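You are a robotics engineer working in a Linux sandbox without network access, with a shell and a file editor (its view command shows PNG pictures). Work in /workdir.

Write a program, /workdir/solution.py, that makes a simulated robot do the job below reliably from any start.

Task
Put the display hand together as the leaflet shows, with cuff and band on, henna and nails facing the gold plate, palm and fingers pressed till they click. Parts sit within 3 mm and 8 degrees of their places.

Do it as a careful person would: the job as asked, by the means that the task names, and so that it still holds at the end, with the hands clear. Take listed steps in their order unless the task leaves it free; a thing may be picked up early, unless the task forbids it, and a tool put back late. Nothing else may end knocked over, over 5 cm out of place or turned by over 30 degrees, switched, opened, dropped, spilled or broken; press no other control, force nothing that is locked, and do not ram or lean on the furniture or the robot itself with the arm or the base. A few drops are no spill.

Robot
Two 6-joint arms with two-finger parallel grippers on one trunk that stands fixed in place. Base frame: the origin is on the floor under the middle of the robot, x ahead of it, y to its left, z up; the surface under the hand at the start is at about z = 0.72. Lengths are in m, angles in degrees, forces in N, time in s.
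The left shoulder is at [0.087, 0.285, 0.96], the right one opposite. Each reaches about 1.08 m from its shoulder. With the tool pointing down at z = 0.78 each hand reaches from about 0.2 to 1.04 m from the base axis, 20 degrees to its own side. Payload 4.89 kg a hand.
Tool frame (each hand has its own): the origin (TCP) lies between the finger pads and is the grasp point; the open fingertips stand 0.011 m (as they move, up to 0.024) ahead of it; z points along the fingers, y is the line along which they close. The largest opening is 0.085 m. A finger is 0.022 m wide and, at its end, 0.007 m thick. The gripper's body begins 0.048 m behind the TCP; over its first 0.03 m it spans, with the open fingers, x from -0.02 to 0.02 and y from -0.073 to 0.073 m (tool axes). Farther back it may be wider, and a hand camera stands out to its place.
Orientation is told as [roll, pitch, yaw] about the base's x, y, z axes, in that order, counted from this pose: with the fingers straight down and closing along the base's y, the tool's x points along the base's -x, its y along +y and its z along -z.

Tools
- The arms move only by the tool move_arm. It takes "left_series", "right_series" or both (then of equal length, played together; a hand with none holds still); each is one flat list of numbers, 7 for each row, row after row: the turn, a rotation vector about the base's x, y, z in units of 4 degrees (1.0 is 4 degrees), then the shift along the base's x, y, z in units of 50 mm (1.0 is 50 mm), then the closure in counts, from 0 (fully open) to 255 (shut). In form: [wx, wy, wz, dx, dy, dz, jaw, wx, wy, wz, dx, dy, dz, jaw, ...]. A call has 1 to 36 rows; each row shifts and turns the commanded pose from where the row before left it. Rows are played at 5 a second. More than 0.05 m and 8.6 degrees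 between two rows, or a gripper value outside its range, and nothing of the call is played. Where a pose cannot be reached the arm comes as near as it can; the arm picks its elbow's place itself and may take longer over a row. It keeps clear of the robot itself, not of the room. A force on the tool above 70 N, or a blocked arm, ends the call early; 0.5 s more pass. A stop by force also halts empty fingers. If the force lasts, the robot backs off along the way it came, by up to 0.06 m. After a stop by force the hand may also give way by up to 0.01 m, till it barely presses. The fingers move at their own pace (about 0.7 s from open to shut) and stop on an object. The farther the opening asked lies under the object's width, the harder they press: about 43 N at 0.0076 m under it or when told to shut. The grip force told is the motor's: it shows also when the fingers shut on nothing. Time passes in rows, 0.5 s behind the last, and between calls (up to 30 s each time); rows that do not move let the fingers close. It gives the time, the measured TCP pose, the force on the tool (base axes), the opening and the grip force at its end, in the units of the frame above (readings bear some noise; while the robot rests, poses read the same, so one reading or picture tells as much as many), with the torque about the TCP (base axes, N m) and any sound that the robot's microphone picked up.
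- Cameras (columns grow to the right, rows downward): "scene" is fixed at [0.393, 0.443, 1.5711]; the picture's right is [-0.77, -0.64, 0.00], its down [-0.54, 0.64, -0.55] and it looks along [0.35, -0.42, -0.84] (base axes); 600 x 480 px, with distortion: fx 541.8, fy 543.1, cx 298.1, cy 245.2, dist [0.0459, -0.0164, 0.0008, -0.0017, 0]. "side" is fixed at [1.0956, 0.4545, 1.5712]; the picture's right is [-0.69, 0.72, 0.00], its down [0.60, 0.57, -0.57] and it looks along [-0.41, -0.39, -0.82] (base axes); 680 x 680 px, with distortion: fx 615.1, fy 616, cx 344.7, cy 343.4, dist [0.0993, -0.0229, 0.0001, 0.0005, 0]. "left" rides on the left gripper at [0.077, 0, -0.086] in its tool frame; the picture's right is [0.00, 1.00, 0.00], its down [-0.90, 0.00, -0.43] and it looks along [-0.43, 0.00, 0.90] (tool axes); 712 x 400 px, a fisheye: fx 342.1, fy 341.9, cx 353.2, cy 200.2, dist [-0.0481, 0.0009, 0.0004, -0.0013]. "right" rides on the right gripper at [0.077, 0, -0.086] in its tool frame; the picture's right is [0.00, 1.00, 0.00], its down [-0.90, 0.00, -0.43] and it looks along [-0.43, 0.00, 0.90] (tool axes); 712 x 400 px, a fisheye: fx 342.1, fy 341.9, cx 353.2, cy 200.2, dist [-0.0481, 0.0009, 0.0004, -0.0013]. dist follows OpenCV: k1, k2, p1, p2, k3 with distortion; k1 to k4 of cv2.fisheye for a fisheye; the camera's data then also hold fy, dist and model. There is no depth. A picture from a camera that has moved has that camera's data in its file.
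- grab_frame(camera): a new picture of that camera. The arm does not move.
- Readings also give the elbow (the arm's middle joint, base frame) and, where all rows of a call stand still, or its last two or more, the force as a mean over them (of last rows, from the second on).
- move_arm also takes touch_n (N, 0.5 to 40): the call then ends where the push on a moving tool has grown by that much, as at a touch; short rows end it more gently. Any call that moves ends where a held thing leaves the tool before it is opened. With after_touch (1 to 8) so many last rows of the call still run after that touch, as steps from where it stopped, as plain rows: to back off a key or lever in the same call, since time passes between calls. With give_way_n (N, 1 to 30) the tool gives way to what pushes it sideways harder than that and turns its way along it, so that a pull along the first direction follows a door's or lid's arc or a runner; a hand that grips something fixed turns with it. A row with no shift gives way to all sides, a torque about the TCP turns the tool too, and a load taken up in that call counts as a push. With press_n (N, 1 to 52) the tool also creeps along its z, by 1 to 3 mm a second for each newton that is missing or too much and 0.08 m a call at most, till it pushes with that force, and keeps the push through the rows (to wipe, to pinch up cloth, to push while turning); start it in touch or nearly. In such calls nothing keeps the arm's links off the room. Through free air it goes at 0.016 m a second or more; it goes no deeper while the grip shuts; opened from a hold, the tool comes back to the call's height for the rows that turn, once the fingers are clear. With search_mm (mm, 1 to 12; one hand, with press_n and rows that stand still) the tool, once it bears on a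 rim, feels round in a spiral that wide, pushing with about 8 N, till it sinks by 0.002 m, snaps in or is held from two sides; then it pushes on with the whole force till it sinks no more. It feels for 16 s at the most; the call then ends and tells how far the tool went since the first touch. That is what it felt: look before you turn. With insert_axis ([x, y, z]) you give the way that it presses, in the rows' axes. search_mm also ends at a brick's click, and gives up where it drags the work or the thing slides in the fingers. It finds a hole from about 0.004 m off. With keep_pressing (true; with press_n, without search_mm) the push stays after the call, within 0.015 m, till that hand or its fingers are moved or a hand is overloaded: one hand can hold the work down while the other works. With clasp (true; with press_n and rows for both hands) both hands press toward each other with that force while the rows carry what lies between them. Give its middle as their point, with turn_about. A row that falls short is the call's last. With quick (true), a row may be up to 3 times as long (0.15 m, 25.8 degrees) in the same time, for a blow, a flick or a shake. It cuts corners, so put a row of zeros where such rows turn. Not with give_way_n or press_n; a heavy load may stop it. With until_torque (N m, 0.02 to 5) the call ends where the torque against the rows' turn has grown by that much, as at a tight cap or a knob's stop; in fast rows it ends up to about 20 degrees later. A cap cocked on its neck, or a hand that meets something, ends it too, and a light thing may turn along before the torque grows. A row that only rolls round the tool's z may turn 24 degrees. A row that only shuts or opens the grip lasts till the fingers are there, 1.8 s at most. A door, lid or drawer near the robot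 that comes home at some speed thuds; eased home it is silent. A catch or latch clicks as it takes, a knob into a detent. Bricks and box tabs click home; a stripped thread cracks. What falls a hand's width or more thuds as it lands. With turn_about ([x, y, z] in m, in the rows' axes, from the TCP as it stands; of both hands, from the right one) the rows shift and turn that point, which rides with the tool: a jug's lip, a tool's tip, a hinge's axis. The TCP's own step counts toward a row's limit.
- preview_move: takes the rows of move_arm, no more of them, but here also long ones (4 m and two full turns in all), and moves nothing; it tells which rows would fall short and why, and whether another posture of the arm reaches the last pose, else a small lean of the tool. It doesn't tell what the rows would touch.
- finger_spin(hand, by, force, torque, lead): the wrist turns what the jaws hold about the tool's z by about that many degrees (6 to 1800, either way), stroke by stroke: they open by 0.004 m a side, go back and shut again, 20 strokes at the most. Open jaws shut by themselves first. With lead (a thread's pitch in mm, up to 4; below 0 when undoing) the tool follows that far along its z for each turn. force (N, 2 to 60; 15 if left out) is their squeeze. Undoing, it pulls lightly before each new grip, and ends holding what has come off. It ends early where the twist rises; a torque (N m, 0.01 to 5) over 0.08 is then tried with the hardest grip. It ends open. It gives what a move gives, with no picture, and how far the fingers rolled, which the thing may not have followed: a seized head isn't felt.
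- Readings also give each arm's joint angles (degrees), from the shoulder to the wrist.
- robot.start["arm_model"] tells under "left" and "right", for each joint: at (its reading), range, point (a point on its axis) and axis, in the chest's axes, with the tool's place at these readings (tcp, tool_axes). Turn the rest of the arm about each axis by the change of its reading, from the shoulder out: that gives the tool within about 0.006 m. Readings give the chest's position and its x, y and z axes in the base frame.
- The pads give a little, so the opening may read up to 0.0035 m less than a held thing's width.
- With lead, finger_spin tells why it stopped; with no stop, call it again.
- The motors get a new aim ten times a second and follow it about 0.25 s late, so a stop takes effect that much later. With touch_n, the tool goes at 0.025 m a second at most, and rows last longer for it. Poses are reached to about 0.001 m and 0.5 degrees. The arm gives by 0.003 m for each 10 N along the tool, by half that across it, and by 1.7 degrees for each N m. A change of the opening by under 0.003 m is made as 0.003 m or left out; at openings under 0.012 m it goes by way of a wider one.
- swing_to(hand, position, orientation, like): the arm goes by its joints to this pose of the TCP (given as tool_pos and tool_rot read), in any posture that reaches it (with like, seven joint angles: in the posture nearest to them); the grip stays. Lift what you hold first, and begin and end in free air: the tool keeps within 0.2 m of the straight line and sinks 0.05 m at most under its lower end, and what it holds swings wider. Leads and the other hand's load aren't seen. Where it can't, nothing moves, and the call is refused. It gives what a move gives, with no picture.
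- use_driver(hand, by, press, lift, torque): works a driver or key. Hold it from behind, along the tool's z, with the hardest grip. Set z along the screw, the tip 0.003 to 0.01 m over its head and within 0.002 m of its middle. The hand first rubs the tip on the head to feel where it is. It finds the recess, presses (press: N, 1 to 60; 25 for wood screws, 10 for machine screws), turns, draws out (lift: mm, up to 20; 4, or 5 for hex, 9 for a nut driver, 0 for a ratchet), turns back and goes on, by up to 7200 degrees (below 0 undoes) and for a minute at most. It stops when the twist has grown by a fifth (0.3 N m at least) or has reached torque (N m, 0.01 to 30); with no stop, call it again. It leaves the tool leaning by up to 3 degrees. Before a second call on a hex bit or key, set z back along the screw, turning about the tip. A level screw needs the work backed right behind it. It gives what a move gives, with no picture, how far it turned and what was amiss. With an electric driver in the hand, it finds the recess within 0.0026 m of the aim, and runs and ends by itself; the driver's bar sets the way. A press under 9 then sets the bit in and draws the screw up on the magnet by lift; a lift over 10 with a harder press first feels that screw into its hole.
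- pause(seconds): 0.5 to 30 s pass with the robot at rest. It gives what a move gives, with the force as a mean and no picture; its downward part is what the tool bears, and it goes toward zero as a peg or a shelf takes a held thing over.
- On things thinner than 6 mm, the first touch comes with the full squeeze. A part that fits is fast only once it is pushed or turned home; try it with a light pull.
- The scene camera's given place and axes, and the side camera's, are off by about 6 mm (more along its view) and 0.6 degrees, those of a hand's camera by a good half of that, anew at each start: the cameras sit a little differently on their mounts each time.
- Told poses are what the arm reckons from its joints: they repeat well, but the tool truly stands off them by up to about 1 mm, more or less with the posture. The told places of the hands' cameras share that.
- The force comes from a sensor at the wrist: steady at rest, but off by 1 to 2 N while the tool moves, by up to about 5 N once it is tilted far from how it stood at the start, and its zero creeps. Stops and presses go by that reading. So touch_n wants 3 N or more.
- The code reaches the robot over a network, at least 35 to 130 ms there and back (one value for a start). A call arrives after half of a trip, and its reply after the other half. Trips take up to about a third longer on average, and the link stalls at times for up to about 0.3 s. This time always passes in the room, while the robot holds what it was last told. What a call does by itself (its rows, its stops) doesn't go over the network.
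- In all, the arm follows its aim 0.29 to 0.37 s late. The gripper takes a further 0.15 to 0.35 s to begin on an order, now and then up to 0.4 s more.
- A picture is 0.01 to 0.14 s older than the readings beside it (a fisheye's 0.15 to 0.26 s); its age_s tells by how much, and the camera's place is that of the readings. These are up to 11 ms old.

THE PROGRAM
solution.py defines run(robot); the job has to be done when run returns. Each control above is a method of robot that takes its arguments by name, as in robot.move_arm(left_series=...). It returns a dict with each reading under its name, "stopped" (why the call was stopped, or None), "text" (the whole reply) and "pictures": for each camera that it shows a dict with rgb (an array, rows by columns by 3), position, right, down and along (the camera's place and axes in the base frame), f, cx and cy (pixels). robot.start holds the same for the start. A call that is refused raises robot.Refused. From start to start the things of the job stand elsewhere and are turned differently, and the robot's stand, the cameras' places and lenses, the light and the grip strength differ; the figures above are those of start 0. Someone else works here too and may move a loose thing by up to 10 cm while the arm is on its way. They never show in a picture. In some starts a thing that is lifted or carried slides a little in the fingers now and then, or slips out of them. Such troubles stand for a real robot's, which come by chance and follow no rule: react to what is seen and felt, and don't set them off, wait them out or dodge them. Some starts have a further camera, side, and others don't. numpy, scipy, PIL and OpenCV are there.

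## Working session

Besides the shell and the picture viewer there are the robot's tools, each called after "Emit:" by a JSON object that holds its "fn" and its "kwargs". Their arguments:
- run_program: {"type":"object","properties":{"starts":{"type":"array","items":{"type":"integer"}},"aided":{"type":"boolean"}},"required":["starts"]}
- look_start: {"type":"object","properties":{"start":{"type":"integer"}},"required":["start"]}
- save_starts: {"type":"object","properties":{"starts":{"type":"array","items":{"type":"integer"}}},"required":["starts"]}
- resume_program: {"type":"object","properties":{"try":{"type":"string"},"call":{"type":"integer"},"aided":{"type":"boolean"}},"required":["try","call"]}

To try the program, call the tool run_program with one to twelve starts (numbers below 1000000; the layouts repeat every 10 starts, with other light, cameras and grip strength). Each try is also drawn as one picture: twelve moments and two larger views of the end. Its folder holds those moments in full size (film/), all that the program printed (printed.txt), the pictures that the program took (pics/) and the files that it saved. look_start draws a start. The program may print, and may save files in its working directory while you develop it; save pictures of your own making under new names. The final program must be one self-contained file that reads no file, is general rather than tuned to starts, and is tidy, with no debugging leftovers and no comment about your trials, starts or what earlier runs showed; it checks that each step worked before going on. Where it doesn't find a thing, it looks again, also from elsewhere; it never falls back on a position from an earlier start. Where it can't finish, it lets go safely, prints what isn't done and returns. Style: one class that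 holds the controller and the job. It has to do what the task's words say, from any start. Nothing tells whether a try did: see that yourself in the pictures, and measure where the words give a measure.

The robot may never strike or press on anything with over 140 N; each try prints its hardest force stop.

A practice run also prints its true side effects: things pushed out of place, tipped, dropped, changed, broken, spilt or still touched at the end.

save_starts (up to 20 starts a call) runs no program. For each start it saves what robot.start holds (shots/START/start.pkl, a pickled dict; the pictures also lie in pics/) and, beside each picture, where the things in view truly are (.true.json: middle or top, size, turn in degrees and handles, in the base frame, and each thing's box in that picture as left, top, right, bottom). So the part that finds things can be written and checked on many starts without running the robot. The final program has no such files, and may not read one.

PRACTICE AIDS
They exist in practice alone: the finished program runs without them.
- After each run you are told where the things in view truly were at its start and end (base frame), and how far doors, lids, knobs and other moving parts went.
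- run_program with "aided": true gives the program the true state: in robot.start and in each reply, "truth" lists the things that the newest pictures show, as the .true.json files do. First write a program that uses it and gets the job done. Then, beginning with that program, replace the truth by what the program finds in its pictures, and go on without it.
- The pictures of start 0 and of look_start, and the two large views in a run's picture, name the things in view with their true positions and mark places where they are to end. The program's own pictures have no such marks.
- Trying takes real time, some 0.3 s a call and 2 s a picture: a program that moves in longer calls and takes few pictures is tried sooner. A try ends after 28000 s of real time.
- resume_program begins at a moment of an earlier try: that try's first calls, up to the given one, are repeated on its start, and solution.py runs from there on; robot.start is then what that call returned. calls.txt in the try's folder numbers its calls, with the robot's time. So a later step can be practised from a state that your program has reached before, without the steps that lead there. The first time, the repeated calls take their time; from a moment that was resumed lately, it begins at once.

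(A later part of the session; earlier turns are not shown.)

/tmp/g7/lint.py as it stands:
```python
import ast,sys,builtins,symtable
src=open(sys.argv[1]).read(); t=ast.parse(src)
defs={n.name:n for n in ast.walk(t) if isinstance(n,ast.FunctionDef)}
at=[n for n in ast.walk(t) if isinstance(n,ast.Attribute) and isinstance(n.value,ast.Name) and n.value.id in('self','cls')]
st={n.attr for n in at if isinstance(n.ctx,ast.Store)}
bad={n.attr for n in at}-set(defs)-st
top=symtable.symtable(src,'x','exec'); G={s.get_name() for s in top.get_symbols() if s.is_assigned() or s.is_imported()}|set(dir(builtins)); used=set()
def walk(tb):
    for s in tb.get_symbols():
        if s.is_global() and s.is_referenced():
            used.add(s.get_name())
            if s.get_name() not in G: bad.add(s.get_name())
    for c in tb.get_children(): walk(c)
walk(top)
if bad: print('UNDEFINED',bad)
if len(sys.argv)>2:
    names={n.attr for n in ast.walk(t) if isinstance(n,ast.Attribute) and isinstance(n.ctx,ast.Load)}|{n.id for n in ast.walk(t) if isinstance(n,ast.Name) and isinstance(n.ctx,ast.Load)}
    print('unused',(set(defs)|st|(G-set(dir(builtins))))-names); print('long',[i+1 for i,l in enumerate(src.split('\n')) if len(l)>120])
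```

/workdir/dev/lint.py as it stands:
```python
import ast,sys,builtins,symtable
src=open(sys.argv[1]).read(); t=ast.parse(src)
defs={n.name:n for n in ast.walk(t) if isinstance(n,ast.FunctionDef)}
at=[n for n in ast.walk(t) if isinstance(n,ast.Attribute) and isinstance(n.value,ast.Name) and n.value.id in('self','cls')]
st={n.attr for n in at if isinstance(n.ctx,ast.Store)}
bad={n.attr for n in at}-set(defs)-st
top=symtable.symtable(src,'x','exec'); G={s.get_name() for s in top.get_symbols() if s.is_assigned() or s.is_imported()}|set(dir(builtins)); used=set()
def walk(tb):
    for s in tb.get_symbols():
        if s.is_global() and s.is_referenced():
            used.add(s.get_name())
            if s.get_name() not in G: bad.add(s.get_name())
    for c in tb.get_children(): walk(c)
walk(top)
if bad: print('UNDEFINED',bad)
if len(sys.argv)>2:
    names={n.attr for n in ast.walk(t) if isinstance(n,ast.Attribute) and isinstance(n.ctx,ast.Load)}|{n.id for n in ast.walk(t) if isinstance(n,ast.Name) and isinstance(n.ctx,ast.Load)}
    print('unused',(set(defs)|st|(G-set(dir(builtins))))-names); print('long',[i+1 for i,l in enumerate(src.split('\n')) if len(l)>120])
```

```bash
cd /workdir; ls; wc -l src/*.py; cat build.sh; grep -n "drag\|BLOCKED\|force" runs/033_start77/log.txt | head -80
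```

```text
build.sh
dev
pics
runs
shots
solution.py
src
start0
w
  117 src/a_head.py
   21 src/b_init.py
  110 src/c_shapes.py
  116 src/d_vision.py
  167 src/e_motion.py
   76 src/f_move.py
  112 src/g_look.py
  384 src/h_find.py
  422 src/i_handle.py
  260 src/k_job.py
    4 src/z_run.py
 1789 total
#!/bin/bash
# build.sh [extra files]: concatenates the sources into dev/sol.py; with -s also into solution.py
cd /workdir; cat src/[a-y]_*.py > dev/sol.py; [ -f src/z_run.py ] && cat src/z_run.py >> dev/sol.py
if [ "$1" = "-s" ]; then shift; cat dev/sol.py "$@" > solution.py; fi
python dev/lint.py dev/sol.py
10:717 f68 drag [-0.33 -0.63  3.51] [-85.   0.   0.] [ 0.  -1.3  1.6]
11:719 f68 dragged [-85.83  -0.83  -0.19] [-0.3 -1.1  0.7]
19:772 f69 drag [-0.26 -0.28 -0.85] [-100.    0.    0.] [-0.6 -0.6  1. ]
20:774 f69 dragged [-100.56    0.02   -5.05] [-0.3 -0.6  0. ]
28:827 f70 drag [ 0.98 -0.88 -0.61] [-100.    0.    0.] [-0.5 -1.1  0.6]
29:829 f70 dragged [-99.22  -0.88  -4.01] [ 0.  -1.4  0.7]
37:882 f71 drag [0.58 0.47 0.59] [-113.25  -19.97    0.  ] [ 0.7 -0.5  2.3]
38:884 f71 dragged [-112.52  -18.93   -3.71] [ 0.2 -0.6  0.5]
46:938 f72 drag [ 0.72 -0.02 -2.22] [-113.25  -19.97    0.  ] [-0.1 -1.3  1. ]
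47:940 f72 dragged [-111.78  -19.72   -5.32] [-0.1 -0.8 -0.2]
55:993 f73 drag [ 1.43 -0.43  0.12] [-108.33  -19.1     0.  ] [-0.3 -0.8  0. ]
56:995 f73 dragged [-106.87  -19.73   -3.18] [-1.1 -0.5 -0.2]
64:1049 f74 drag [-0.63 -0.32  0.96] [-108.33  -19.1     0.  ] [ 0.4 -0.7  1.6]
65:1051 f74 dragged [-108.53  -20.22   -2.94] [-0.7 -0.6  0. ]
73:1105 f75 drag [ 0.34  0.47 -3.2 ] [-113.25  -19.97    0.  ] [-0.8 -0.7  0.9]
74:1107 f75 dragged [-112.56  -19.33   -7.1 ] [-0.6 -1.  -0.2]
97:1232 f80 drag [ 0.74 -0.09 -1.7 ] [-60.   0.   0.] [-0.3 -1.3  0.7]
98:1234 f80 dragged [-59.36   0.31  -5.7 ] [-0.7 -1.4  0.1]
106:1288 f81 drag [ 0.5  -0.37 -0.6 ] [-60.   0.   0.] [-1.  -0.7  0.6]
107:1290 f81 dragged [-59.5   -0.77  -4.6 ] [-1.2 -0.7  0.4]
115:1344 f82 drag [ 0.58 -0.67  0.86] [-60.   0.   0.] [-1.4 -1.3  1.2]
116:1346 f82 TROUBLE stopped in row 5 (left hand): the force on the tool passed its limit at 70 N (the readings
161:1558 f94 drag [ 0.9   0.29 -1.58] [-95.   0.   0.] [-1.7 -0.2  0.6]
162:1560 f94 dragged [-94.3   -0.01  -5.88] [-1.5 -0.3  0.3]
170:1610 f95 drag [-0.41  0.91 -1.08] [-108.33  -19.1     0.  ] [0.4 0.1 0.7]
171:1612 f95 dragged [-108.81  -19.29   -4.88] [0.9 0.5 0.4]
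179:1667 f96 drag [0.84 0.83 0.09] [-103.4   -18.23    0.  ] [-2.1 -0.1  0.1]
180:1669 f96 dragged [-102.56  -16.47   -3.51] [-2.2 -0.5  0.1]
188:1723 f97 drag [-0.13 -0.43  0.59] [-108.33  -19.1     0.  ] [-2.4  0.  -0.4]
189:1725 f97 dragged [-107.83  -20.13   -3.41] [-1.9  0.2 -0.5]
197:1779 f98 drag [0.95 1.1  0.24] [-108.33  -19.1     0.  ] [-2.2 -0.7 -0.1]
198:1781 f98 dragged [-107.25  -18.7    -3.46] [-2.  -0.5 -0.4]
206:1835 f99 drag [-0.16 -1.06  0.77] [-108.33  -19.1     0.  ] [-3.  -0.7  0.1]
207:1837 f99 dragged [-108.16  -20.56   -3.33] [-3.  -0.9  0. ]
215:1891 f100 drag [ 0.02  0.21 -2.05] [-108.33  -19.1     0.  ] [-2.9 -0.7 -0.1]
216:1893 f100 dragged [-108.38  -19.79   -5.65] [-2.7 -1.1 -0.3]
224:1947 f101 drag [0.28 0.62 0.58] [-108.33  -19.1     0.  ] [-2.6 -0.4  0.3]
225:1949 f101 dragged [-107.52  -19.58   -3.32] [-3.  -0.4 -0.2]
```

```bash
cd /workdir; cat src/i_handle.py
```

```text
    # ---- Picking up, setting down, handing over ----

    def place(self, name):
        if name not in self.placed():
            raise RuntimeError(f"the {name} is not to be seen")
        return self.placed()[name]

    def middle(self, name):
        return apply(self.place(name), self.shapes[name].middle)

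    def upright(self, name):
        return self.place(name)[2, 2] > 0.9

    def confirm(self, name, views):
        """Measures a part anew. The last view must show it about where it was."""
        shape, screens = self.shapes[name], self.screens([name])
        pose, _ = self.fit(shape, self.poses[name], views, (4, 4, 0.5, 1.5, 1.5, 5), screens=screens)
        _, share = self.fit(shape, pose, views[-1:], (1,) * 6, (3,), screens)
        self.log("confirm", name, pose, share)
        if share < 0.35:
            raise RuntimeError(f"the {name} is not where it was")
        if name in FINGERS:
            rolled, agreement = self.face_nail(name, pose, views)
            pose = rolled if agreement > 0.5 and shape.round else pose
        self.poses[name] = self.rested(name, pose)

    def pinch(self, contact, across, up, lean, depth, width):
        """The tool's pose to close across a contact point, with the pads' lowest corner this deep under it."""
        cos, sin = np.cos(np.radians(lean)), abs(np.sin(np.radians(lean)))
        aside = max(0.011 - depth / (cos + sin), 0) * min(abs(lean) / 35, 1)
        back = (depth - (0.011 - aside) * sin) / cos
        return (frame(contact, -up, np.cross(up, across)) @ turn(lean * Y)
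                @ shift((np.sign(lean) * aside, 0, back - self.tip(width))))

    @staticmethod
    def fitting_grasp(name):
        """How the right hand holds the palm or a finger to fit it: the tool's pose in the part's frame."""
        if name == "palm":
            return frame((0.024, 0, 0.071), -Z, X)
        if name == "thumb":
            return frame((-0.01, 0, 0.054), -Z, -X)
        return frame((FINGERS[name].length - 3) * MM * Z, -Z, X)

    def grasps(self, name, pose, for_fitting):
        """Ways to take a part at a pose, each with a cost. A direct one leaves room for the fitting grasp."""
        if for_fitting and name not in HOOPS:
            width = WIDTHS.get(name, WIDTHS["shaft"])
            yield Record(pose=pose @ self.fitting_grasp(name), width=width, opening=width + 0.018, cost=0, direct=True)
        elif pose[2, 2] > 0.9:
            height, depth = HOLDS.get(name, (45, 10))
            width = WIDTHS.get(name, WIDTHS["shaft"])
            flat = name in ("palm", "thumb")
            leans = [0] if for_fitting else [0, 10, -10, 20, -20, 30, -30, 38, -38, 46, -46]
            for yaw, lean in product(range(90, 450, 180 if flat else 15), leans):
                across = pose[:3, :3] @ heading(yaw)
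                grasp = self.pinch(apply(pose, height * MM * Z), across, pose[:3, 2], lean, depth * MM, width)
                yield Record(pose=grasp, width=width, opening=width + 0.016, cost=abs(lean) / 10, direct=for_fitting)
        elif name == "palm":
            up = pose[:3, 1] * np.sign(pose[2, 1])
            for x, side, lean in product((-0.021, 0, 0.021), (1, -1), (0, 10, -10)):
                contact, direct = apply(pose, (x, 0, 0.039)) + 0.008 * up, x < 0
                grasp = self.pinch(contact, side * pose[:3, 2], up, lean, 0.004, 0.078)
                yield Record(pose=grasp, width=0.078, opening=WIDE, cost=abs(lean) / 5, direct=direct)
        elif name in FINGERS:
            ways = product((8, 3, 13, 30, 40, 50), (1, -1), (0, 15, 30, -10, -25, -40, 45), (0.014, 0.007))
            for place, side, lean, spare in ways:
                width = WIDTHS["collar" if place < 16 else "shaft"]
                bone = pose @ turn(-FINGERS[name].bend * (place > 16) * Y, 0.016 * Z)
                axis, direct = bone[:3, 2], place < 16 and -10 <= lean <= 30
                across = unit(np.cross(Z, axis))
                grasp = self.pinch(apply(bone, place * MM * Z), side * across, np.cross(axis, across), -side * lean,
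                                   width / 2 - 0.002, width)
                cost = abs(place - 8) / 6 + abs(lean) / 15 + (spare < 0.01) + 0.5 * (grasp[:3, 0] @ axis > 0)
                yield Record(pose=grasp, width=width, opening=width + spare, cost=cost, direct=direct)

    def room_above(self, hand, pose, grasp, balls):
        """The least gap on the way straight down to a pose and while the jaws close there."""
        gap = self.room(hand, pose, grasp.width, balls)
        for rise in (0, 0.015, 0.04, 0.1):
            if gap > 0:
                gap = min(gap, self.room(hand, shift(rise * Z) @ pose, grasp.opening, balls))
        return gap

    def free_grasps(self, hand, name, pose, for_fitting=False):
        """The hand's grasps but those like a botched one: first the roomy ones by their cost, then the tight ones."""
        balls, ranked, tight = self.things([name, "post"] if name == "band" else [name]), [], []
        for grasp in self.grasps(name, pose, for_fitting):
            posture = self.posture(hand, grasp.pose)
            changes = [inv(botched) @ grasp.pose for botched in self.botched]
            if posture and all(norm(change[:3, 3]) > 0.015 or abs(change[1, 1]) < 0.9 for change in changes):
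                grasp.hand = hand
                grasp.cost += (posture.wrist[2] / 150) ** 2 + 3 * (not grasp.direct)
                grasp.cost += 0.4 * self.tries * self.chance.random()
                ranked.append(grasp)
        for grasp in sorted(ranked, key=lambda grasp: grasp.cost):
            grasp.gap = self.room_above(hand, grasp.pose, grasp, balls)
            if grasp.gap > 3 * MM:
                yield grasp
            elif grasp.gap > 0:
                tight.append(grasp)
        yield from sorted(tight, key=lambda grasp: -grasp.gap)

    def take_hold(self, hand, name, pose, width):
        """Closes the jaws on a part that is at this pose."""
        self.grip(hand, 0)
        self.log("hold", name, self.width(hand), self.force(hand))
        if abs(self.width(hand) - width) > 0.004:
            raise RuntimeError(f"the {hand} hand has no proper hold of the {name}")
        self.held[hand] = Record(name=name, pose=inv(self.tool(hand)) @ pose, width=self.width(hand))

    def let_go(self, hand, spare=0.014):
        load, self.held[hand] = self.held[hand], None
        pose = self.tool(hand) @ load.pose
        self.grip(hand, load.width + spare)
        return pose

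    def pick(self, name, grasp):
        """Comes down over a part, measuring it twice on the way, grips it and lifts it."""
        hand = grasp.hand
        self.park(self.other(hand))
        self.grip(hand, grasp.opening)
        expected, goal, views = self.poses[name], grasp.pose, []
        for rise in (0.1, 0.04):
            self.travel(hand, shift(rise * Z) @ goal)
            views.append(self.look(hand))
            self.confirm(name, views)
            pose = self.poses[name]
            if self.shapes[name].round and not (self.upright(name) and grasp.direct):
                pose = frame(pose[:3, 3], pose[:3, 2], expected[:3, 0])
            goal = pose @ inv(expected) @ grasp.pose
        self.settle(hand, shift(0.035 * Z) @ goal)
        self.botched.append(goal)
        self.glide(hand, goal, 0.004, touch_n=7)
        if self.miss(hand, goal) > 0.003:
            raise RuntimeError(f"something is in the way over the {name}")
        self.take_hold(hand, name, self.poses[name], grasp.width)
        if not self.nudge(hand, 0.03 * Z, 0.005, touch_n=30 if name == "stand" else 6):
            self.glide(hand, goal)
            raise RuntimeError(f"the {name} doesn't come loose")
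        self.botched.clear()
        self.note_holder(name)
        del self.poses[name]

    def levelled(self, name, pose):
        """The resting pose, over the origin, that comes nearest to how a part is turned now."""
        if name in HOOPS:
            up = Z
        elif name in FINGERS and name != "thumb" and abs(pose[2, 2]) < 0.7:
            up = unit(pose[2, :3] * [1, 1, 0]) - 0.035 * Z
        else:
            up = max((rest[2, :3] for rest, _ in self.rests(name)), key=lambda up: up @ pose[2, :3])
        level = np.eye(4)
        level[:3, :3] = Rotation.align_vectors([Z], [pose[:3, :3] @ up])[0].as_matrix() @ pose[:3, :3]
        level = level @ shift(-self.shapes[name].middle)
        return shift(-apply(level, self.shapes[name].skin)[:, 2].min() * Z) @ level

    def handy(self, name, pose):
        """Whether a part can go on to its fitting from this pose: by the right hand if upright, else by the left."""
        upright = pose[2, 2] > 0.9
        return any(grasp.direct for grasp in self.free_grasps("right" if upright else "left", name, pose, upright))

    def free_places(self, name, pose):
        """Clear and handy resting poses for a part, the best first; the bench is kept for the stand."""
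        level = self.levelled(name, pose)
        radius = norm(apply(level, self.shapes[name].skin)[:, :2], axis=1).max()
        spots = np.pad(self.grid((0.3, -0.05), (0.8, 0.34), 0.02).reshape(-1, 2), ((0, 0), (0, 1)))
        gaps = cKDTree(self.things([name])[:, :2]).query(spots[:, :2])[0] - radius
        costs = from_bench = norm(spots[:, :2] - BENCH, axis=1)
        if name != "stand":
            costs = norm(spots[:, :2] - SHELF, axis=1) - 5 * np.minimum(gaps, 0.06) + 3 * (from_bench < radius + 0.14)
        costs = costs + (gaps < 0.025) + (self.stretch("right", spots) > 0.83) * (4 if name in HOOPS else 1)
        spots = spots[gaps > 0.008][np.argsort(costs[gaps > 0.008])]
        facing = 180 - np.degrees(np.arctan2(level[1, 0], level[0, 0]))
        for first, yaw in product(range(0, 120, 20), (0, 45, -45, 90, -90, 135, -135, 180)):
            for spot in spots[first:first + 20:5]:
                place = shift(spot + self.level(name, spot) * Z) @ turn((facing + yaw) * Z) @ level
                if name == "stand" or self.handy(name, place):
                    yield place

    def set_down(self, hand, goal):
        """Lowers the load till it rests. A jolt on the way feels like a touch, so an early stop is tried again."""
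        load = self.held[hand]
        self.travel(hand, shift(0.05 * Z) @ goal, 0.04)
        for _ in range(3):
            if (self.tool(hand) - goal)[2, 3] > 0.004:
                self.glide(hand, shift(-0.01 * Z) @ goal, 0.002, touch_n=5)
        self.log("set_down", load.name, (self.tool(hand) - goal)[:3, 3] / MM)
        self.let_go(hand)
        self.poses[load.name] = self.rested(load.name, goal @ load.pose)
        self.nudge(hand, 0.08 * Z)

    def carry_near(self, name):
        """Brings a part to where both hands can work on it."""
        grasps = self.fetching_grasps(name, 30)
        pose, balls = self.poses[name], self.things([name])
        for place in self.free_places(name, pose):
            for grasp in grasps:
                goal = place @ inv(pose) @ grasp.pose
                if self.room_above(grasp.hand, goal, grasp, balls) > 3 * MM:
                    self.pick(name, grasp)
                    return self.set_down(grasp.hand, goal)
        raise RuntimeError(f"no way to bring the {name} near")

    def put_away(self, hand):
        """Sets down what a hand holds at any clear place."""
        load, balls = self.held[hand], self.things()
        grasp = Record(width=load.width, opening=load.width + 0.014)
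        self.park(self.other(hand))
        for place in self.free_places(load.name, frame((0, 0, 0), -Z, -X) @ load.pose):
            goal = place @ inv(load.pose)
            if self.room_above(hand, goal, grasp, balls) > 3 * MM:
                return self.set_down(hand, goal)
        raise RuntimeError(f"no place to set the {load.name} down")

    def meeting_places(self, name):
        """Poses in the air where the right hand can take what the left one holds, the easiest first."""
        load, grasp, balls = self.held["left"], self.fitting_grasp(name), self.things()
        ranked = []
        for x, y, height, azimuth, dip, roll in product((0.56, 0.63), (0.03, 0.1), (0.15, 0.2), range(-180, -29, 30),
                                                        (-15, -35, -55), range(0, 360, 30)):
            pose = frame((x, y, self.table + height), heading(azimuth, dip), Z) @ turn(roll * Z)
            postures = [self.posture("left", pose @ inv(load.pose)), self.posture("right", pose @ grasp)]
            if all(postures):
                strain = sum(norm((posture.wrist - (0, 90, 0)) / (60, 50, 130)) ** 4 for posture in postures)
                ranked.append((strain + 4 * height, pose))
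        for _, pose in sorted(ranked, key=lambda each: each[0])[:300]:
            giving, taking = pose @ inv(load.pose), pose @ grasp
            left = np.vstack([balls, self.arm_balls("left", giving, load.width)])
            if (all(self.room("left", giving @ shift(-back * Z), WIDE, balls, load, 0.04) > 0.02
                    and self.room("right", taking @ shift(-back * Z), WIDE, balls, None, 0.04) > 0.02
                    for back in (0, 0.07)) and self.room("right", taking @ shift(-0.03 * Z), 0.04, left) > 0.005):
                yield pose

    def hand_over(self, name):
        """The right hand takes the palm or a finger from the left one, the way it is to be fitted."""
        shape, load, grasp = self.shapes[name], self.held["left"], self.fitting_grasp(name)
        width = WIDTHS.get(name, WIDTHS["shaft"])
        self.grip("right", width + 0.03)
        for _ in range(3):
            for pose in islice(self.meeting_places(name), 0, 40, 8):
                if (self.reach("left", pose @ inv(load.pose), 0.04)
                        and self.reach("right", pose @ grasp @ shift(-0.06 * Z), 0.04)):
                    break
            else:
                break
            views = [self.look(hand) for hand in HANDS]
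            pose = self.refit("left", views)
            if name in FINGERS:
                pose, _ = self.face_nail(name, pose, views)
            load.pose = inv(self.tool("left")) @ pose
            if not self.reach("right", pose @ grasp @ shift(-0.042 * Z), 0.04):
                self.park("right")
                continue
            views[1] = self.look("right")
            pose, _ = self.fit(shape, pose, views[1:], (1, 1, 1, 0.3, 0.3, 0.3), (5, 3))
            if name in FINGERS:
                pose, agreement = self.face_nail(name, pose, views[1:])
                if agreement < 0.15:
                    raise RuntimeError(f"what the left hand holds hasn't the nail of the {name}")
            self.grip("right", width + 0.016)
            self.glide("right", pose @ grasp, 0.005, touch_n=8)
            if self.miss("right", pose @ grasp) > 0.004:
                raise RuntimeError(f"the right hand met the {name} on its way")
            self.settle("right", pose @ grasp)
            self.take_hold("right", name, pose, width)
            self.let_go("left")
            return self.glide("left", self.tool("left") @ shift(-0.07 * Z))
        raise RuntimeError(f"no place to hand the {name} over")

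    def refit(self, hand, views):
        """Measures the part in a hand, which may have slid or swung in the jaws."""
        load, tool = self.held[hand], self.tool(hand)
        swings, slack = (7, -7, 16, -16), (5,) * 6
        if load.name == "band":
            # The pads hide most of the band, but they also keep it level and midway between them.
            swings, slack, load.pose[1, 3] = (), (2, FIXED, 2, FIXED, FIXED, FIXED), 0
        guesses = [tool @ load.pose @ shift(slide * Z) for slide in (0, 0.007, -0.007)]
        guesses += [tool @ turn(swing * Y, 0.016 * Z) @ load.pose for swing in swings]
        shape, screens = self.shapes[load.name], self.screens()
        fits = [self.fit(shape, guess, views, slack, (12, 8, 5, 3), screens) for guess in guesses]
        pose, share = fits[np.argmax([share + 0.03 * (number == 0) for number, (_, share) in enumerate(fits)])]
        self.log("refit", load.name, pose, np.array([each[1] for each in fits]), (pose - tool @ load.pose)[:3, 3] / MM)
        if share < 0.3:
            raise RuntimeError(f"the {load.name} is not to be made out in the {hand} hand")
        return pose

    def take(self, name):
        """Gets a part into the right hand, the way it is to be fitted."""
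        for _ in range(4):
            grasp = next(self.free_grasps("right", name, self.place(name), True), None) if self.upright(name) else None
            if grasp:
                return self.pick(name, grasp)
            grasp = self.fetching_grasps(name, 1)[0]
            if grasp.direct and grasp.hand == "left":
                self.pick(name, grasp)
                return self.hand_over(name)
            self.carry_near(name)
        raise RuntimeError(f"no way to take the {name}")

    # ---- Getting at a part that lies too far away or too close to something ----

    def fetching_grasps(self, name, count):
        """Some grasps, by the left hand if it can; till there is one, the part is drawn nearer and into the open."""
        for _ in range(8):
            for hand in HANDS:
                grasps = list(islice(self.free_grasps(hand, name, self.place(name)), count))
                if grasps:
                    return grasps
            if name in HOOPS and not self.upright(name):
                self.topple(name)
            elif stroke := next((stroke for hand in HANDS for stroke in self.strokes(hand, name)), None):
                self.drag(*stroke)
            elif self.stretch("left", self.middle(name)) > 1 and self.off_board(self.middle(name)) < 0:
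                self.pull_board()
            else:
                break
            self.survey()
        self.botched.clear()
        raise RuntimeError(f"the {name} stays out of reach")

    def stances(self, hand, point):
        """Poses of the tool with its shut fingertips at a point: flat, or on an edge."""
        for aside, lean in product(sorted(range(-150, 181, 30), key=abs), (0, 35, 43, 50, -35)):
            yield self.pinch(point, heading(self.bearing(hand, point) + 90 + aside), Z, -lean, 0, 0)

    def push(self, hand, name, opening, start, end):
        """Comes down beside a thing and pushes it with the fingers. False where the hand has no room for that."""
        for share, rise in product(np.linspace(0, 1, 9), (0, 0.025)):
            stop = shift(share * (end - start)[:3, 3] + rise * Z) @ start
            if self.room(hand, stop, opening, self.things([name] if share else [])) < 3 * MM:
                return False
        self.park(self.other(hand))
        self.grip(hand, opening)
        if not self.reach(hand, shift(0.05 * Z) @ start):
            return False
        if not self.glide(hand, start, 0.005, touch_n=7):
            raise RuntimeError(f"something is in the way beside the {name}")
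        self.glide(hand, end, 0.003, touch_n=30)
        return True

    def topple(self, name):
        """Pushes over a hoop that stands on its edge, if it can toward the side with more room."""
        self.park("right")
        self.confirm(name, [self.look_at("left", self.middle(name), self.bearing("left", self.middle(name)), 65, 0.2)])
        radius, middle, axis = self.shapes[name].high[0], self.middle(name), unit(self.place(name)[:3, 2] * [1, 1, 0])
        around = cKDTree(self.things([name])[:, :3])
        ways = sorted((radius * axis, -radius * axis), key=lambda way: -around.query(middle + 1.4 * way)[0])
        for way, hand in product(ways, HANDS):
            for pose in self.stances(hand, middle + 0.45 * radius * Z):
                if self.push(hand, name, 0, shift(-way - 0.015 * unit(way)) @ pose, shift(0.6 * way) @ pose):
                    return self.nudge(hand, 0.04 * Z)
        raise RuntimeError(f"no room to push the {name} over")

    def presses(self, hand, name, skin, balls):
        """Points on top of a part, each with a stance to press on it. An edge along a finger would slide off it."""
        top = skin[skin[:, 2] > skin[:, 2].max() - 1.5 * MM]
        cover = cKDTree(top).query_ball_point(top, 0.008, return_length=True)
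        top, ridge = top[cover > 0.6 * cover.max()], self.place(name)[:3, 2] * (name in FINGERS)
        for contact in top[::len(top) // 150 + 1]:
            for pose in self.stances(hand, contact):
                steady = pose[2, 2] < -0.99 or abs(pose[:3, 1] @ ridge) < 0.5
                if steady and all(self.room(hand, shift(rise * Z) @ pose, 0, balls) > 2 * MM for rise in (0.03, 0)):
                    yield contact, pose
                    break

    def strokes(self, hand, name):
        """Ways to drag a part under the fingertips, the best first: the hand, its pose as it touches, and the shift."""
        skin, balls = apply(self.place(name), self.shapes[name].skin), self.things([name])
        around = balls[(balls[:, 2] > skin[:, 2].min() + MM) & (balls[:, 2] < skin[:, 2].max() + 0.01)]
        low, tall = cKDTree(around[:, :2]), cKDTree(balls[balls[:, 2] > self.table + 0.04, :2])
        presses, middle = list(self.presses(hand, name, skin, balls)), skin.mean(0)

        def outcome(way):
            """How awkwardly the part would lie after this shift, and how much of it would be up against something."""
            gaps, headroom = (tree.query((skin + way)[::4, :2])[0] for tree in (low, tall))
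            far = max(self.stretch("left", middle + way) - 0.85, 0) + 0.15 * abs(middle[0] + way[0] - BENCH[0])
            cramped = max(0.03 - gaps.min(), 0) + max(0.08 - headroom.min(), 0)
            return far + 0.3 * cramped, np.maximum(0.006 - gaps, 0).sum()

        before, crush_before = outcome(np.zeros(3))
        ranked = []
        for azimuth in range(0, 360, 10):
            ahead = self.board.pose[:3, :3] @ heading(azimuth)
            for length in np.arange(0.005, 0.125, 0.005):
                after, crush = outcome(length * ahead)
                if crush > 1.4 * crush_before + MM:
                    break
                for contact, pose in presses:
                    spin = 300 * norm((contact - middle - 0.012 * ahead)[:2]) * length * (name not in FINGERS)
                    ranked.append((before - after - length * (0.05 + spin), pose, length * ahead))
        for gain, pose, way in sorted(ranked, key=lambda each: -each[0])[:2000]:
            stops = (shift(share * way + rise * Z) @ pose for share, rise in product((1, 0.5), (0, 0.03)))
            if gain > MM and all(self.room(hand, stop, 0, balls) > 2 * MM for stop in stops):
                yield hand, pose, way

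    def drag(self, hand, pose, way):
        self.park(self.other(hand))
        self.grip(hand, 0)
        self.travel(hand, shift(0.03 * Z) @ pose)
        self.glide(hand, shift(-0.005 * Z) @ pose, 0.002, touch_n=4)
        self.log("drag", (self.tool(hand) - pose)[:3, 3] / MM, way / MM, self.force(hand))
        self.nudge(hand, -0.004 * Z)
        self.nudge(hand, way, 0.005)
        self.log("dragged", (self.tool(hand) - pose)[:3, 3] / MM, self.force(hand))
        self.nudge(hand, 0.035 * Z)

    def pull_board(self):
        """Draws the board a little nearer by the band's post, without taking it out of its place."""
        leeway = 0.042 - norm((self.board.pose - self.board.home)[:3, 3])
        grasp = next(self.free_grasps("left", "post", self.place("post")), None)
        if leeway < 0.005 or not grasp:
            raise RuntimeError("the board can't be drawn nearer")
        self.park("right")
        self.grip("left", grasp.opening)
        self.travel("left", shift(0.04 * Z) @ grasp.pose)
        self.glide("left", grasp.pose, 0.004, touch_n=7)
        self.take_hold("left", "post", self.poses["post"], grasp.width)
        self.nudge("left", -leeway * heading(self.bearing("left", grasp.pose[:3, 3]) - 8), 0.003)
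        self.log("pulled", leeway, (self.tool("left") - grasp.pose)[:3, 3] / MM, self.force("left"))
        self.let_go("left")
        self.nudge("left", 0.05 * Z)
```

```bash
cd /workdir; cat src/a_head.py src/b_init.py src/k_job.py src/z_run.py
```

```text
"""Puts the display hand together: cuff, palm, thumb, four fingers, band.

The hand cameras calibrate themselves, and parts are found and measured by fitting their shapes to the pictures'
edges. The left arm sets the stand where both arms reach it, fetches the parts and watches from the side; the right
arm fits them from above and presses them home. After any trouble the table is surveyed anew and the step repeated.

Poses are 4 x 4 matrices in metres. In a part's own frame z is up, -y faces the gold plate, and the thumb is at -x.
"""
from functools import partial
from itertools import combinations, islice, product
from types import SimpleNamespace as Record

import cv2
import numpy as np
from numpy.linalg import inv, norm
from scipy.optimize import least_squares, linear_sum_assignment
from scipy.spatial import cKDTree
from scipy.spatial.transform import Rotation

MM = 0.001
X, Y, Z = np.eye(3)
HANDS = ("left", "right")
TRIES = 7
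FIXED = 0.01  # the slack of a measure that a fit is not to change

# The robot: the left arm's foot (the right arm is its mirror image), and the opening for some closure counts.
ARM_FOOT = np.array([0.06, 0.42, 0.96])
MIRROR = {"left": np.eye(4), "right": np.diag([1.0, -1, 1, 1])}
OPENINGS, CLOSURES = (0, 0.0089, 0.0185, 0.0318, 0.0522, 0.0725, 0.0851), (255, 230, 200, 160, 100, 40, 0)
WIDE = 0.085

# The kit's shapes in mm. A finger has a length, a bend, a seat on the palm (x, z) and a hue of its nail (degrees).
FINGERS = {
    "thumb": Record(length=59, bend=20, seat=(-56, 30), nail=-15),
    "index": Record(length=73, bend=0, seat=(-31.5, 78), nail=15),
    "middle": Record(length=82, bend=0, seat=(-10.5, 78), nail=165),
    "ring": Record(length=76, bend=0, seat=(10.5, 78), nail=65),
    "little": Record(length=61, bend=0, seat=(31.5, 78), nail=55),
}
PARTS, HOOPS = ("cuff", "palm", *FINGERS, "band"), ("cuff", "band")
PALM_OUTLINE = [(23, 0), (36, 18), (43, 46), (43, 78), (-43, 78),
                (-43, 30), (-67.5, 30), (-65.8, 19), (-42, 7), (-23, 0)]
NAIL_SIZE, NAIL_PLACE = (5.55, 3, 9.5), (0, -4.45, 0.25)
WOOD_HUE = (0.12, -0.2)
BARE, WOOD, MARK, METAL, LIT = range(5)

# How wide things are in the jaws; how high (mm) an upright one is pinched, and how far the pads reach below that.
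WIDTHS = {"stand": 0.0467, "cuff": 0.06, "band": 0.0215, "post": 0.02, "palm": 0.024, "collar": 0.018, "shaft": 0.015}
HOLDS = {"stand": (53, 13), "palm": (62, 15), "cuff": (9, 7), "band": (4.5, 3.3), "post": (-4, 4)}

# Heights: of the board's felt, of the band's post on it, of the stand's base, of a part that hangs over its support.
FELT, POST, BASE, HOVER = 0.007, 0.01, 0.02, 0.016
RIM = 0.012  # the width of the board's wooden rim

# Both arms work well on the stand near BENCH, and on a loose part near SHELF.
BENCH, SHELF = (0.46, 0.27), (0.56, 0.1)

# The spots of the table that each camera looks at for an overview: x, y, and the azimuth and dip of its view.
# In later surveys the right camera looks behind what stands on the bench.
SIGHTS = {
    "left": [(0.45, 0.25, -70, 80), (0.45, -0.02, -125, 65), (0.62, -0.02, -90, 85), (0.75, -0.1, -100, 60),
             (0.95, -0.08, -55, 60), (1.0, 0.1, -15, 68), (0.72, 0.03, 0, 62), (0.72, 0.2, 30, 80)],
    "right": [(0.7, -0.05, 10, 55), (0.7, -0.15, -40, 55), (0.65, -0.12, -85, 65), (0.6, 0, 0, 85),
              (0.55, 0.05, 80, 75)],
}
BEHIND = [(0.48, 0.24, 105, 60), (0.44, 0.24, 60, 60)]

# Pictures are mapped onto this part of the table, in cells of this size, at two heights.
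WORK_AREA = ((0.22, -0.26), (1.22, 0.44))
CELL = 0.002
SLICES = (0.013, 0.05)


def unit(v):
    v = np.asarray(v, float)
    return v / (norm(v, axis=-1, keepdims=True) + 1e-12)


def frame(origin, z, x):
    """The pose at origin whose z axis is z and whose x axis comes nearest to x."""
    z = unit(z)
    y = unit(np.cross(z, x))
    pose = np.eye(4)
    pose[:3] = np.column_stack([np.cross(y, z), y, z, origin])
    return pose


def shift(by):
    pose = np.eye(4)
    pose[:3, 3] = by
    return pose


def turn(degrees, about=(0, 0, 0)):
    """The turn by a rotation vector, given in degrees, about a point."""
    pose = np.eye(4)
    pose[:3, :3] = Rotation.from_rotvec(degrees, degrees=True).as_matrix()
    pose[:3, 3] = about - pose[:3, :3] @ about
    return pose


def turn_between(a, b):
    return Rotation.from_matrix(b[:3, :3] @ a[:3, :3].T).as_rotvec(degrees=True)


def apply(pose, points):
    return np.asarray(points) @ pose[:3, :3].T + pose[:3, 3]


def heading(azimuth, dip=0):
    azimuth, dip = np.radians([azimuth, dip])
    return np.array([np.cos(azimuth) * np.cos(dip), np.sin(azimuth) * np.cos(dip), -np.sin(dip)])


class DisplayHand:
    """The controller and the job."""

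    def __init__(self, robot):
        self.robot = robot
        self.reading = robot.start
        self.shapes = self.kit()
        self.cube = self.mesh([self.block((0, 0, 0), (1, 1, 1))]).triangles / MM
        self.closure = dict.fromkeys(HANDS, 0.0)
        self.held = dict.fromkeys(HANDS)
        self.mounts = {hand: inv(self.tool(hand)) @ self.told_camera(robot.start["pictures"][hand]) for hand in HANDS}
        self.corrections = {hand: np.eye(4) for hand in HANDS}
        self.gains = {hand: np.ones(3, np.float32) for hand in HANDS}
        self.table = 0.72
        self.poses = {}
        self.pegs = []
        self.board = None
        self.leaflet = self.clutter = np.zeros((0, 4))
        self.fitted = {}
        self.botched = []
        self.tries = 0
        self.chance = np.random.default_rng(0)
        self.clicked = False

    # ---- Fitting the parts ----

    def seat(self, name):
        """The part that this one sits on, and the pose that it has there."""
        if name in FINGERS:
            support, (x, z) = "palm", FINGERS[name].seat
        else:
            support, x, z = {"cuff": ("stand", 0, 20), "palm": ("stand", 0, 66), "band": ("ring", 0, 16)}[name]
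        return support, frame(apply(self.place(support), (x * MM, 0, z * MM)), Z, self.poses["stand"][:3, 0])

    def side_views(self, point, distance=0.15):
        """Two pictures of a point by the left camera, from either side of where the gold plate faces."""
        back = self.poses["stand"][:3, 1]
        azimuth = np.degrees(np.arctan2(back[1], back[0]))
        nearer = np.copysign(28, np.cross(back, self.tool("left")[:3, 2])[2])
        self.grip("left", WIDE)
        return [self.look_at("left", point, azimuth + aside, 20, distance, 0.02, 18) for aside in (nearer, -nearer)]

    def watch(self, support, focus, point):
        """Side views of a point, each shifted so that it shows the support around the focus where it is known to be.

        They also tell if the stand has slid.
        """
        views, load = self.side_views(point), self.held["right"]
        held = [apply(self.tool("right") @ load.pose, self.shapes[load.name].triangles)] if load else []
        body = "palm" if "palm" in self.fitted else "stand"
        pose, share = self.fit(self.shapes[body], self.place(body), views, (4, 4, FIXED, FIXED, FIXED, 0.3),
                               (14, 8, 5, 3), self.screens([body]) + held)
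        self.log("watch", body, pose, share, (pose - self.place(body))[:3, 3] / MM)
        if share < 0.3:
            raise RuntimeError(f"the {body} is not where it was")
        self.poses["stand"] = pose @ inv(self.place(body)) @ self.poses["stand"]
        for view in views:
            pose, share = self.fit(self.shapes[support], self.place(support), [view], (1, 1, 1, FIXED, FIXED, FIXED),
                                   (5, 3), self.screens([support]) + held, focus)
            self.log("register", support, (pose - self.place(support))[:3, 3] / MM, share)
            correction = self.place(support) @ inv(pose)
            view.pose, view.screens = correction @ view.pose, apply(correction, view.screens)
        return views

    def align(self, name, height):
        """Brings the part in the right hand to hang over the top of its support, which is this high over its seat."""
        load = self.held["right"]

        def hover():
            seat = self.seat(name)[1]
            if self.shapes[name].round:
                seat = frame(seat[:3, 3], Z, (frame(seat[:3, 3], -Z, seat[:3, 0]) @ load.pose)[:3, 0])
            return shift((height + HOVER) * Z) @ seat

        if self.miss("right", hover() @ inv(load.pose)) > 0.02:
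            self.park("left")
            self.travel("right", shift(0.015 * Z) @ hover() @ inv(load.pose), 0.04)
        self.settle("right", hover() @ inv(load.pose))
        for _ in range(4):
            top = hover()[:3, 3] - HOVER * Z
            views = self.watch(self.seat(name)[0], top, top + 0.03 * Z)
            pose = self.refit("right", views)
            self.log("align", name, (pose - hover())[:3, 3] / MM, turn_between(hover(), pose))
            load.pose = inv(self.tool("right")) @ pose
            self.settle("right", hover() @ inv(load.pose))
            if norm((pose - hover())[:3, 3]) < 2.5 * MM and norm(turn_between(hover(), pose)[:2]) < 3:
                break

    def lower_on(self, name):
        """Lowers the part in the right hand onto its seat, and lets go of it."""
        load, height = self.held["right"], {"cuff": 0.058, "band": 0.06}.get(name, 0.012)
        self.clicked = False
        for x, y in ((0, 0), (0, 0), (0, 0.8), (0, -0.8), (0.8, 0), (-0.8, 0)):
            self.align(name, height)
            goal = shift((x * MM, y * MM, 0.003 - HOVER)) @ self.tool("right")
            if self.glide("right", goal, 0.004, touch_n=5):
                self.settle("right", goal)
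                self.nudge("right", -height * Z, 0.0015, touch_n=5)
            short = (self.tool("right") @ load.pose - self.seat(name)[1])[2, 3]
            self.log("lowered", name, short / MM, self.force("right"), self.reading["stopped"])
            if short < (0.045 if name == "band" else 0.007):
                self.poses[name] = self.let_go("right", 0.01)
                return self.nudge("right", (height + 0.03 - short) * Z)
            self.nudge("right", (height + HOVER - short) * Z)
        raise RuntimeError(f"the {name} doesn't go onto its seat")

    def find_on_seat(self, name):
        """Looks for a part on its seat, and notes its pose if it is there."""
        shape, (support, seat) = self.shapes[name], self.seat(name)
        self.poses.setdefault(name, seat)
        views = self.watch(support, seat[:3, 3], apply(seat, (*shape.middle[:2], shape.high[2])))
        seat = self.seat(name)[1]
        pose, share = self.fit(shape, seat, views, (2, 2, 2, FIXED, FIXED, 8), screens=self.screens([name]))
        agreement = 1
        if name in FINGERS:
            pose, agreement = self.face_nail(name, pose, views)
        self.log("seated", name, pose, share, agreement, (pose - seat)[:3, 3] / MM, turn_between(seat, pose))
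        if share > 0.37 and agreement > 0.25:
            self.poses[name] = frame(pose[:3, 3], Z, pose[:3, 0])
            return True
        if norm((self.poses[name] - seat)[:3, 3]) < 0.01:
            del self.poses[name]
        return False

    def inspect(self, name):
        """Measures a part on its seat. Returns how far it is shifted (mm) and turned (degrees) from there."""
        if not self.find_on_seat(name):
            raise RuntimeError(f"the {name} is not to be seen on its seat")
        pose, seat = self.poses[name], self.seat(name)[1]
        return (pose - seat)[:3, 3] / MM, turn_between(seat, pose)

    def turn_nail(self, name):
        """Turns a finger on its pin, while it is still loose, till the nail faces the gold plate."""
        for _ in range(10):
            astray = self.inspect(name)[1][2]
            if abs(astray) < 2.5:
                return
            start, end = (self.seat(name)[1] @ turn(side * np.clip(astray / 2, -15, 15) * Z) @ self.fitting_grasp(name)
                          for side in (1, -1))
            self.grip("right", WIDTHS["shaft"] + 0.01)
            self.travel("right", shift(0.04 * Z) @ start)
            self.glide("right", start, 0.005, touch_n=6)
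            self.settle("right", start)
            self.take_hold("right", name, self.poses[name], WIDTHS["shaft"])
            self.glide("right", end)
            self.poses[name] = self.let_go("right", 0.01)
            self.nudge("right", 0.04 * Z)
        raise RuntimeError(f"the {name}'s nail doesn't come to face the plate")

    def press_home(self, name):
        """Presses on a part with the shut fingertips, harder and harder, till it clicks."""
        x = {"palm": 0, "thumb": -0.013}.get(name, 0.004)
        place = (x, 0, self.shapes[name].high[2] + self.tip(0))
        touch = self.seat(name)[1] @ frame(place, -Z, self.fitting_grasp(name)[:3, 0])
        self.travel("right", shift(0.015 * Z) @ touch)
        self.grip("right", 0)
        rest = self.force("right")[2]
        self.glide("right", shift(-0.003 * Z) @ touch, 0.002, touch_n=5)
        for _ in range(20):
            if self.clicked or self.force("right")[2] - rest > 52 or self.miss("right", touch) > 0.005:
                break
            self.nudge("right", -2.5 * MM * Z)
            self.log("push", self.force("right"), (self.tool("right") - touch)[:3, 3] / MM, self.reading.get("heard"))
        self.nudge("right", 0.05 * Z, 0.005)
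        if not self.clicked:
            raise RuntimeError(f"the {name} doesn't click")

    def mount(self, name):
        """Fits a part and checks it. After some trouble it may be on its seat already."""
        if name in self.poses and not self.clicked and not self.on_bench():
            (self.push_back if "palm" in self.fitted else self.set_up_stand)()
        if not (self.tries and self.find_on_seat(name)):
            self.take(name)
            self.lower_on(name)
        if name not in HOOPS and not self.clicked:
            (self.turn_nail if name in FINGERS else self.inspect)(name)
            self.press_home(name)
        off, turned = map(norm, self.inspect(name))
        if off > 3 or turned > 8:
            raise RuntimeError(f"the {name} sits {off:.1f} mm and {turned:.0f} degrees off its place")
        self.fitted[name] = inv(self.poses["stand"]) @ self.poses.pop(name)
        self.clicked = False

    # ---- The job ----

    def first_look(self):
        for hand in HANDS:
            self.nudge(hand, max(0.001, self.table + 0.33 - self.tool(hand)[2, 3]) * Z)
        points = []
        for hand in HANDS[::-1]:
            views = self.overview(hand, SIGHTS[hand])
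            points.append(self.calibrate(hand, views))
            self.balance(hand, views)
        self.leaflet = self.find_leaflet(np.vstack(points))
        self.survey(views)

    def on_bench(self):
        return norm(self.middle("stand")[:2] - BENCH) < 0.05 and self.poses["stand"][1, 1] < -0.99

    def set_up_stand(self):
        """Clears the bench and sets the stand on it, gold plate to the left."""
        for name in PARTS:
            if name not in self.fitted and norm(self.middle(name)[:2] - BENCH) < 0.14:
                self.carry_near(name)
        for _ in range(4):
            if not self.on_bench():
                self.carry_near("stand")
            self.grip("left", WIDE)
            views = [self.look_at("left", self.middle("stand") - 0.02 * Z, -90, 45, 0.22, 0.03, 10)]
            self.confirm("stand", views)
            if self.face_plate(views) and self.on_bench():
                return
        raise RuntimeError("the stand doesn't come onto the bench")

    def push_stand(self, side, way):
        """Pushes the stand by a side of its base, with the open fingers of a hand that has the room."""
        for hand, lean, roll in product(HANDS, (0.55, 0.3, 0.1), (1, -1)):
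            touch = frame(side + 0.01 * (Z - unit(way)), lean * unit(way) - Z, roll * Z) @ shift(-self.tip(WIDE) * Z)
            if (self.room(hand, shift(0.025 * Z) @ touch, WIDE, self.things()) > 3 * MM
                    and self.push(hand, "stand", WIDE, shift(-0.015 * unit(way)) @ touch, shift(way) @ touch)):
                self.poses["stand"] = shift((self.tool(hand) - touch)[:3, 3] * [1, 1, 0]) @ self.poses["stand"]
                self.glide(hand, self.tool(hand) @ shift(-0.08 * Z))
                return

    def push_back(self):
        """Brings the stand, with the hand on it, back onto the bench."""
        for axis in (Y, X, Y):
            stand = self.poses["stand"]
            off = (stand[:2, :3] @ axis) @ (stand[:2, 3] - BENCH)
            if abs(off) > 0.03:
                side = apply(stand, np.sign(off) * axis * self.shapes["stand"].high)
                self.push_stand(side, -off * (stand[:3, :3] @ axis) * [1, 1, 0])

    def lay_out(self):
        """Sets the stand up, and fetches what the built hand would bar the way to."""
        self.set_up_stand()
        for name in (*FINGERS, "band"):
            if self.stretch("left", self.middle(name)) > 0.88:
                self.carry_near(name)

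    def free_hands(self):
        """Backs both hands off whatever they were at, and sets down what they carry."""
        self.call("pause", seconds=1.5)
        for hand in HANDS[::-1]:
            load = self.held[hand]
            if load and (load.name in self.poses or self.held[self.other(hand)]):
                self.held[hand] = None
            if not self.held[hand] and self.closure[hand] == CLOSURES[0] and self.width(hand) > 0.003:
                self.grip(hand, self.width(hand) + 0.01)
            if self.tool(hand)[2, 3] < self.table + 0.3:
                self.nudge(hand, -0.07 * self.tool(hand)[:3, 2], touch_n=15)
        for hand in HANDS:
            if self.held[hand]:
                self.put_away(hand)

    def withdraw(self):
        for hand in HANDS:
            self.park(hand)

    def attempt(self, step, *recovery):
        """Tries a step till it works, with the recovery between the tries. Tells whether it did."""
        for self.tries in range(TRIES):
            try:
                for action in (*recovery, step) if self.tries else (step,):
                    action()
                return True
            except (RuntimeError, ValueError, LookupError, self.robot.Refused) as trouble:
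                print(f"Trouble: {trouble}.")
                self.log("TROUBLE", trouble)
        return False

    def run(self):
        steps = {"finding the parts": self.first_look, "laying them out": self.lay_out,
                 **{f"fitting the {name}": partial(self.mount, name) for name in PARTS}}
        for title, step in list(steps.items()):
            if not self.attempt(step, self.free_hands, self.withdraw, self.survey):
                print(f"Not done: {', '.join(steps)}.")
                self.attempt(self.free_hands)
                break
            del steps[title]
        self.attempt(self.withdraw, self.free_hands)

    def log(self, *items):
        pass


def run(robot):
    DisplayHand(robot).run()
```

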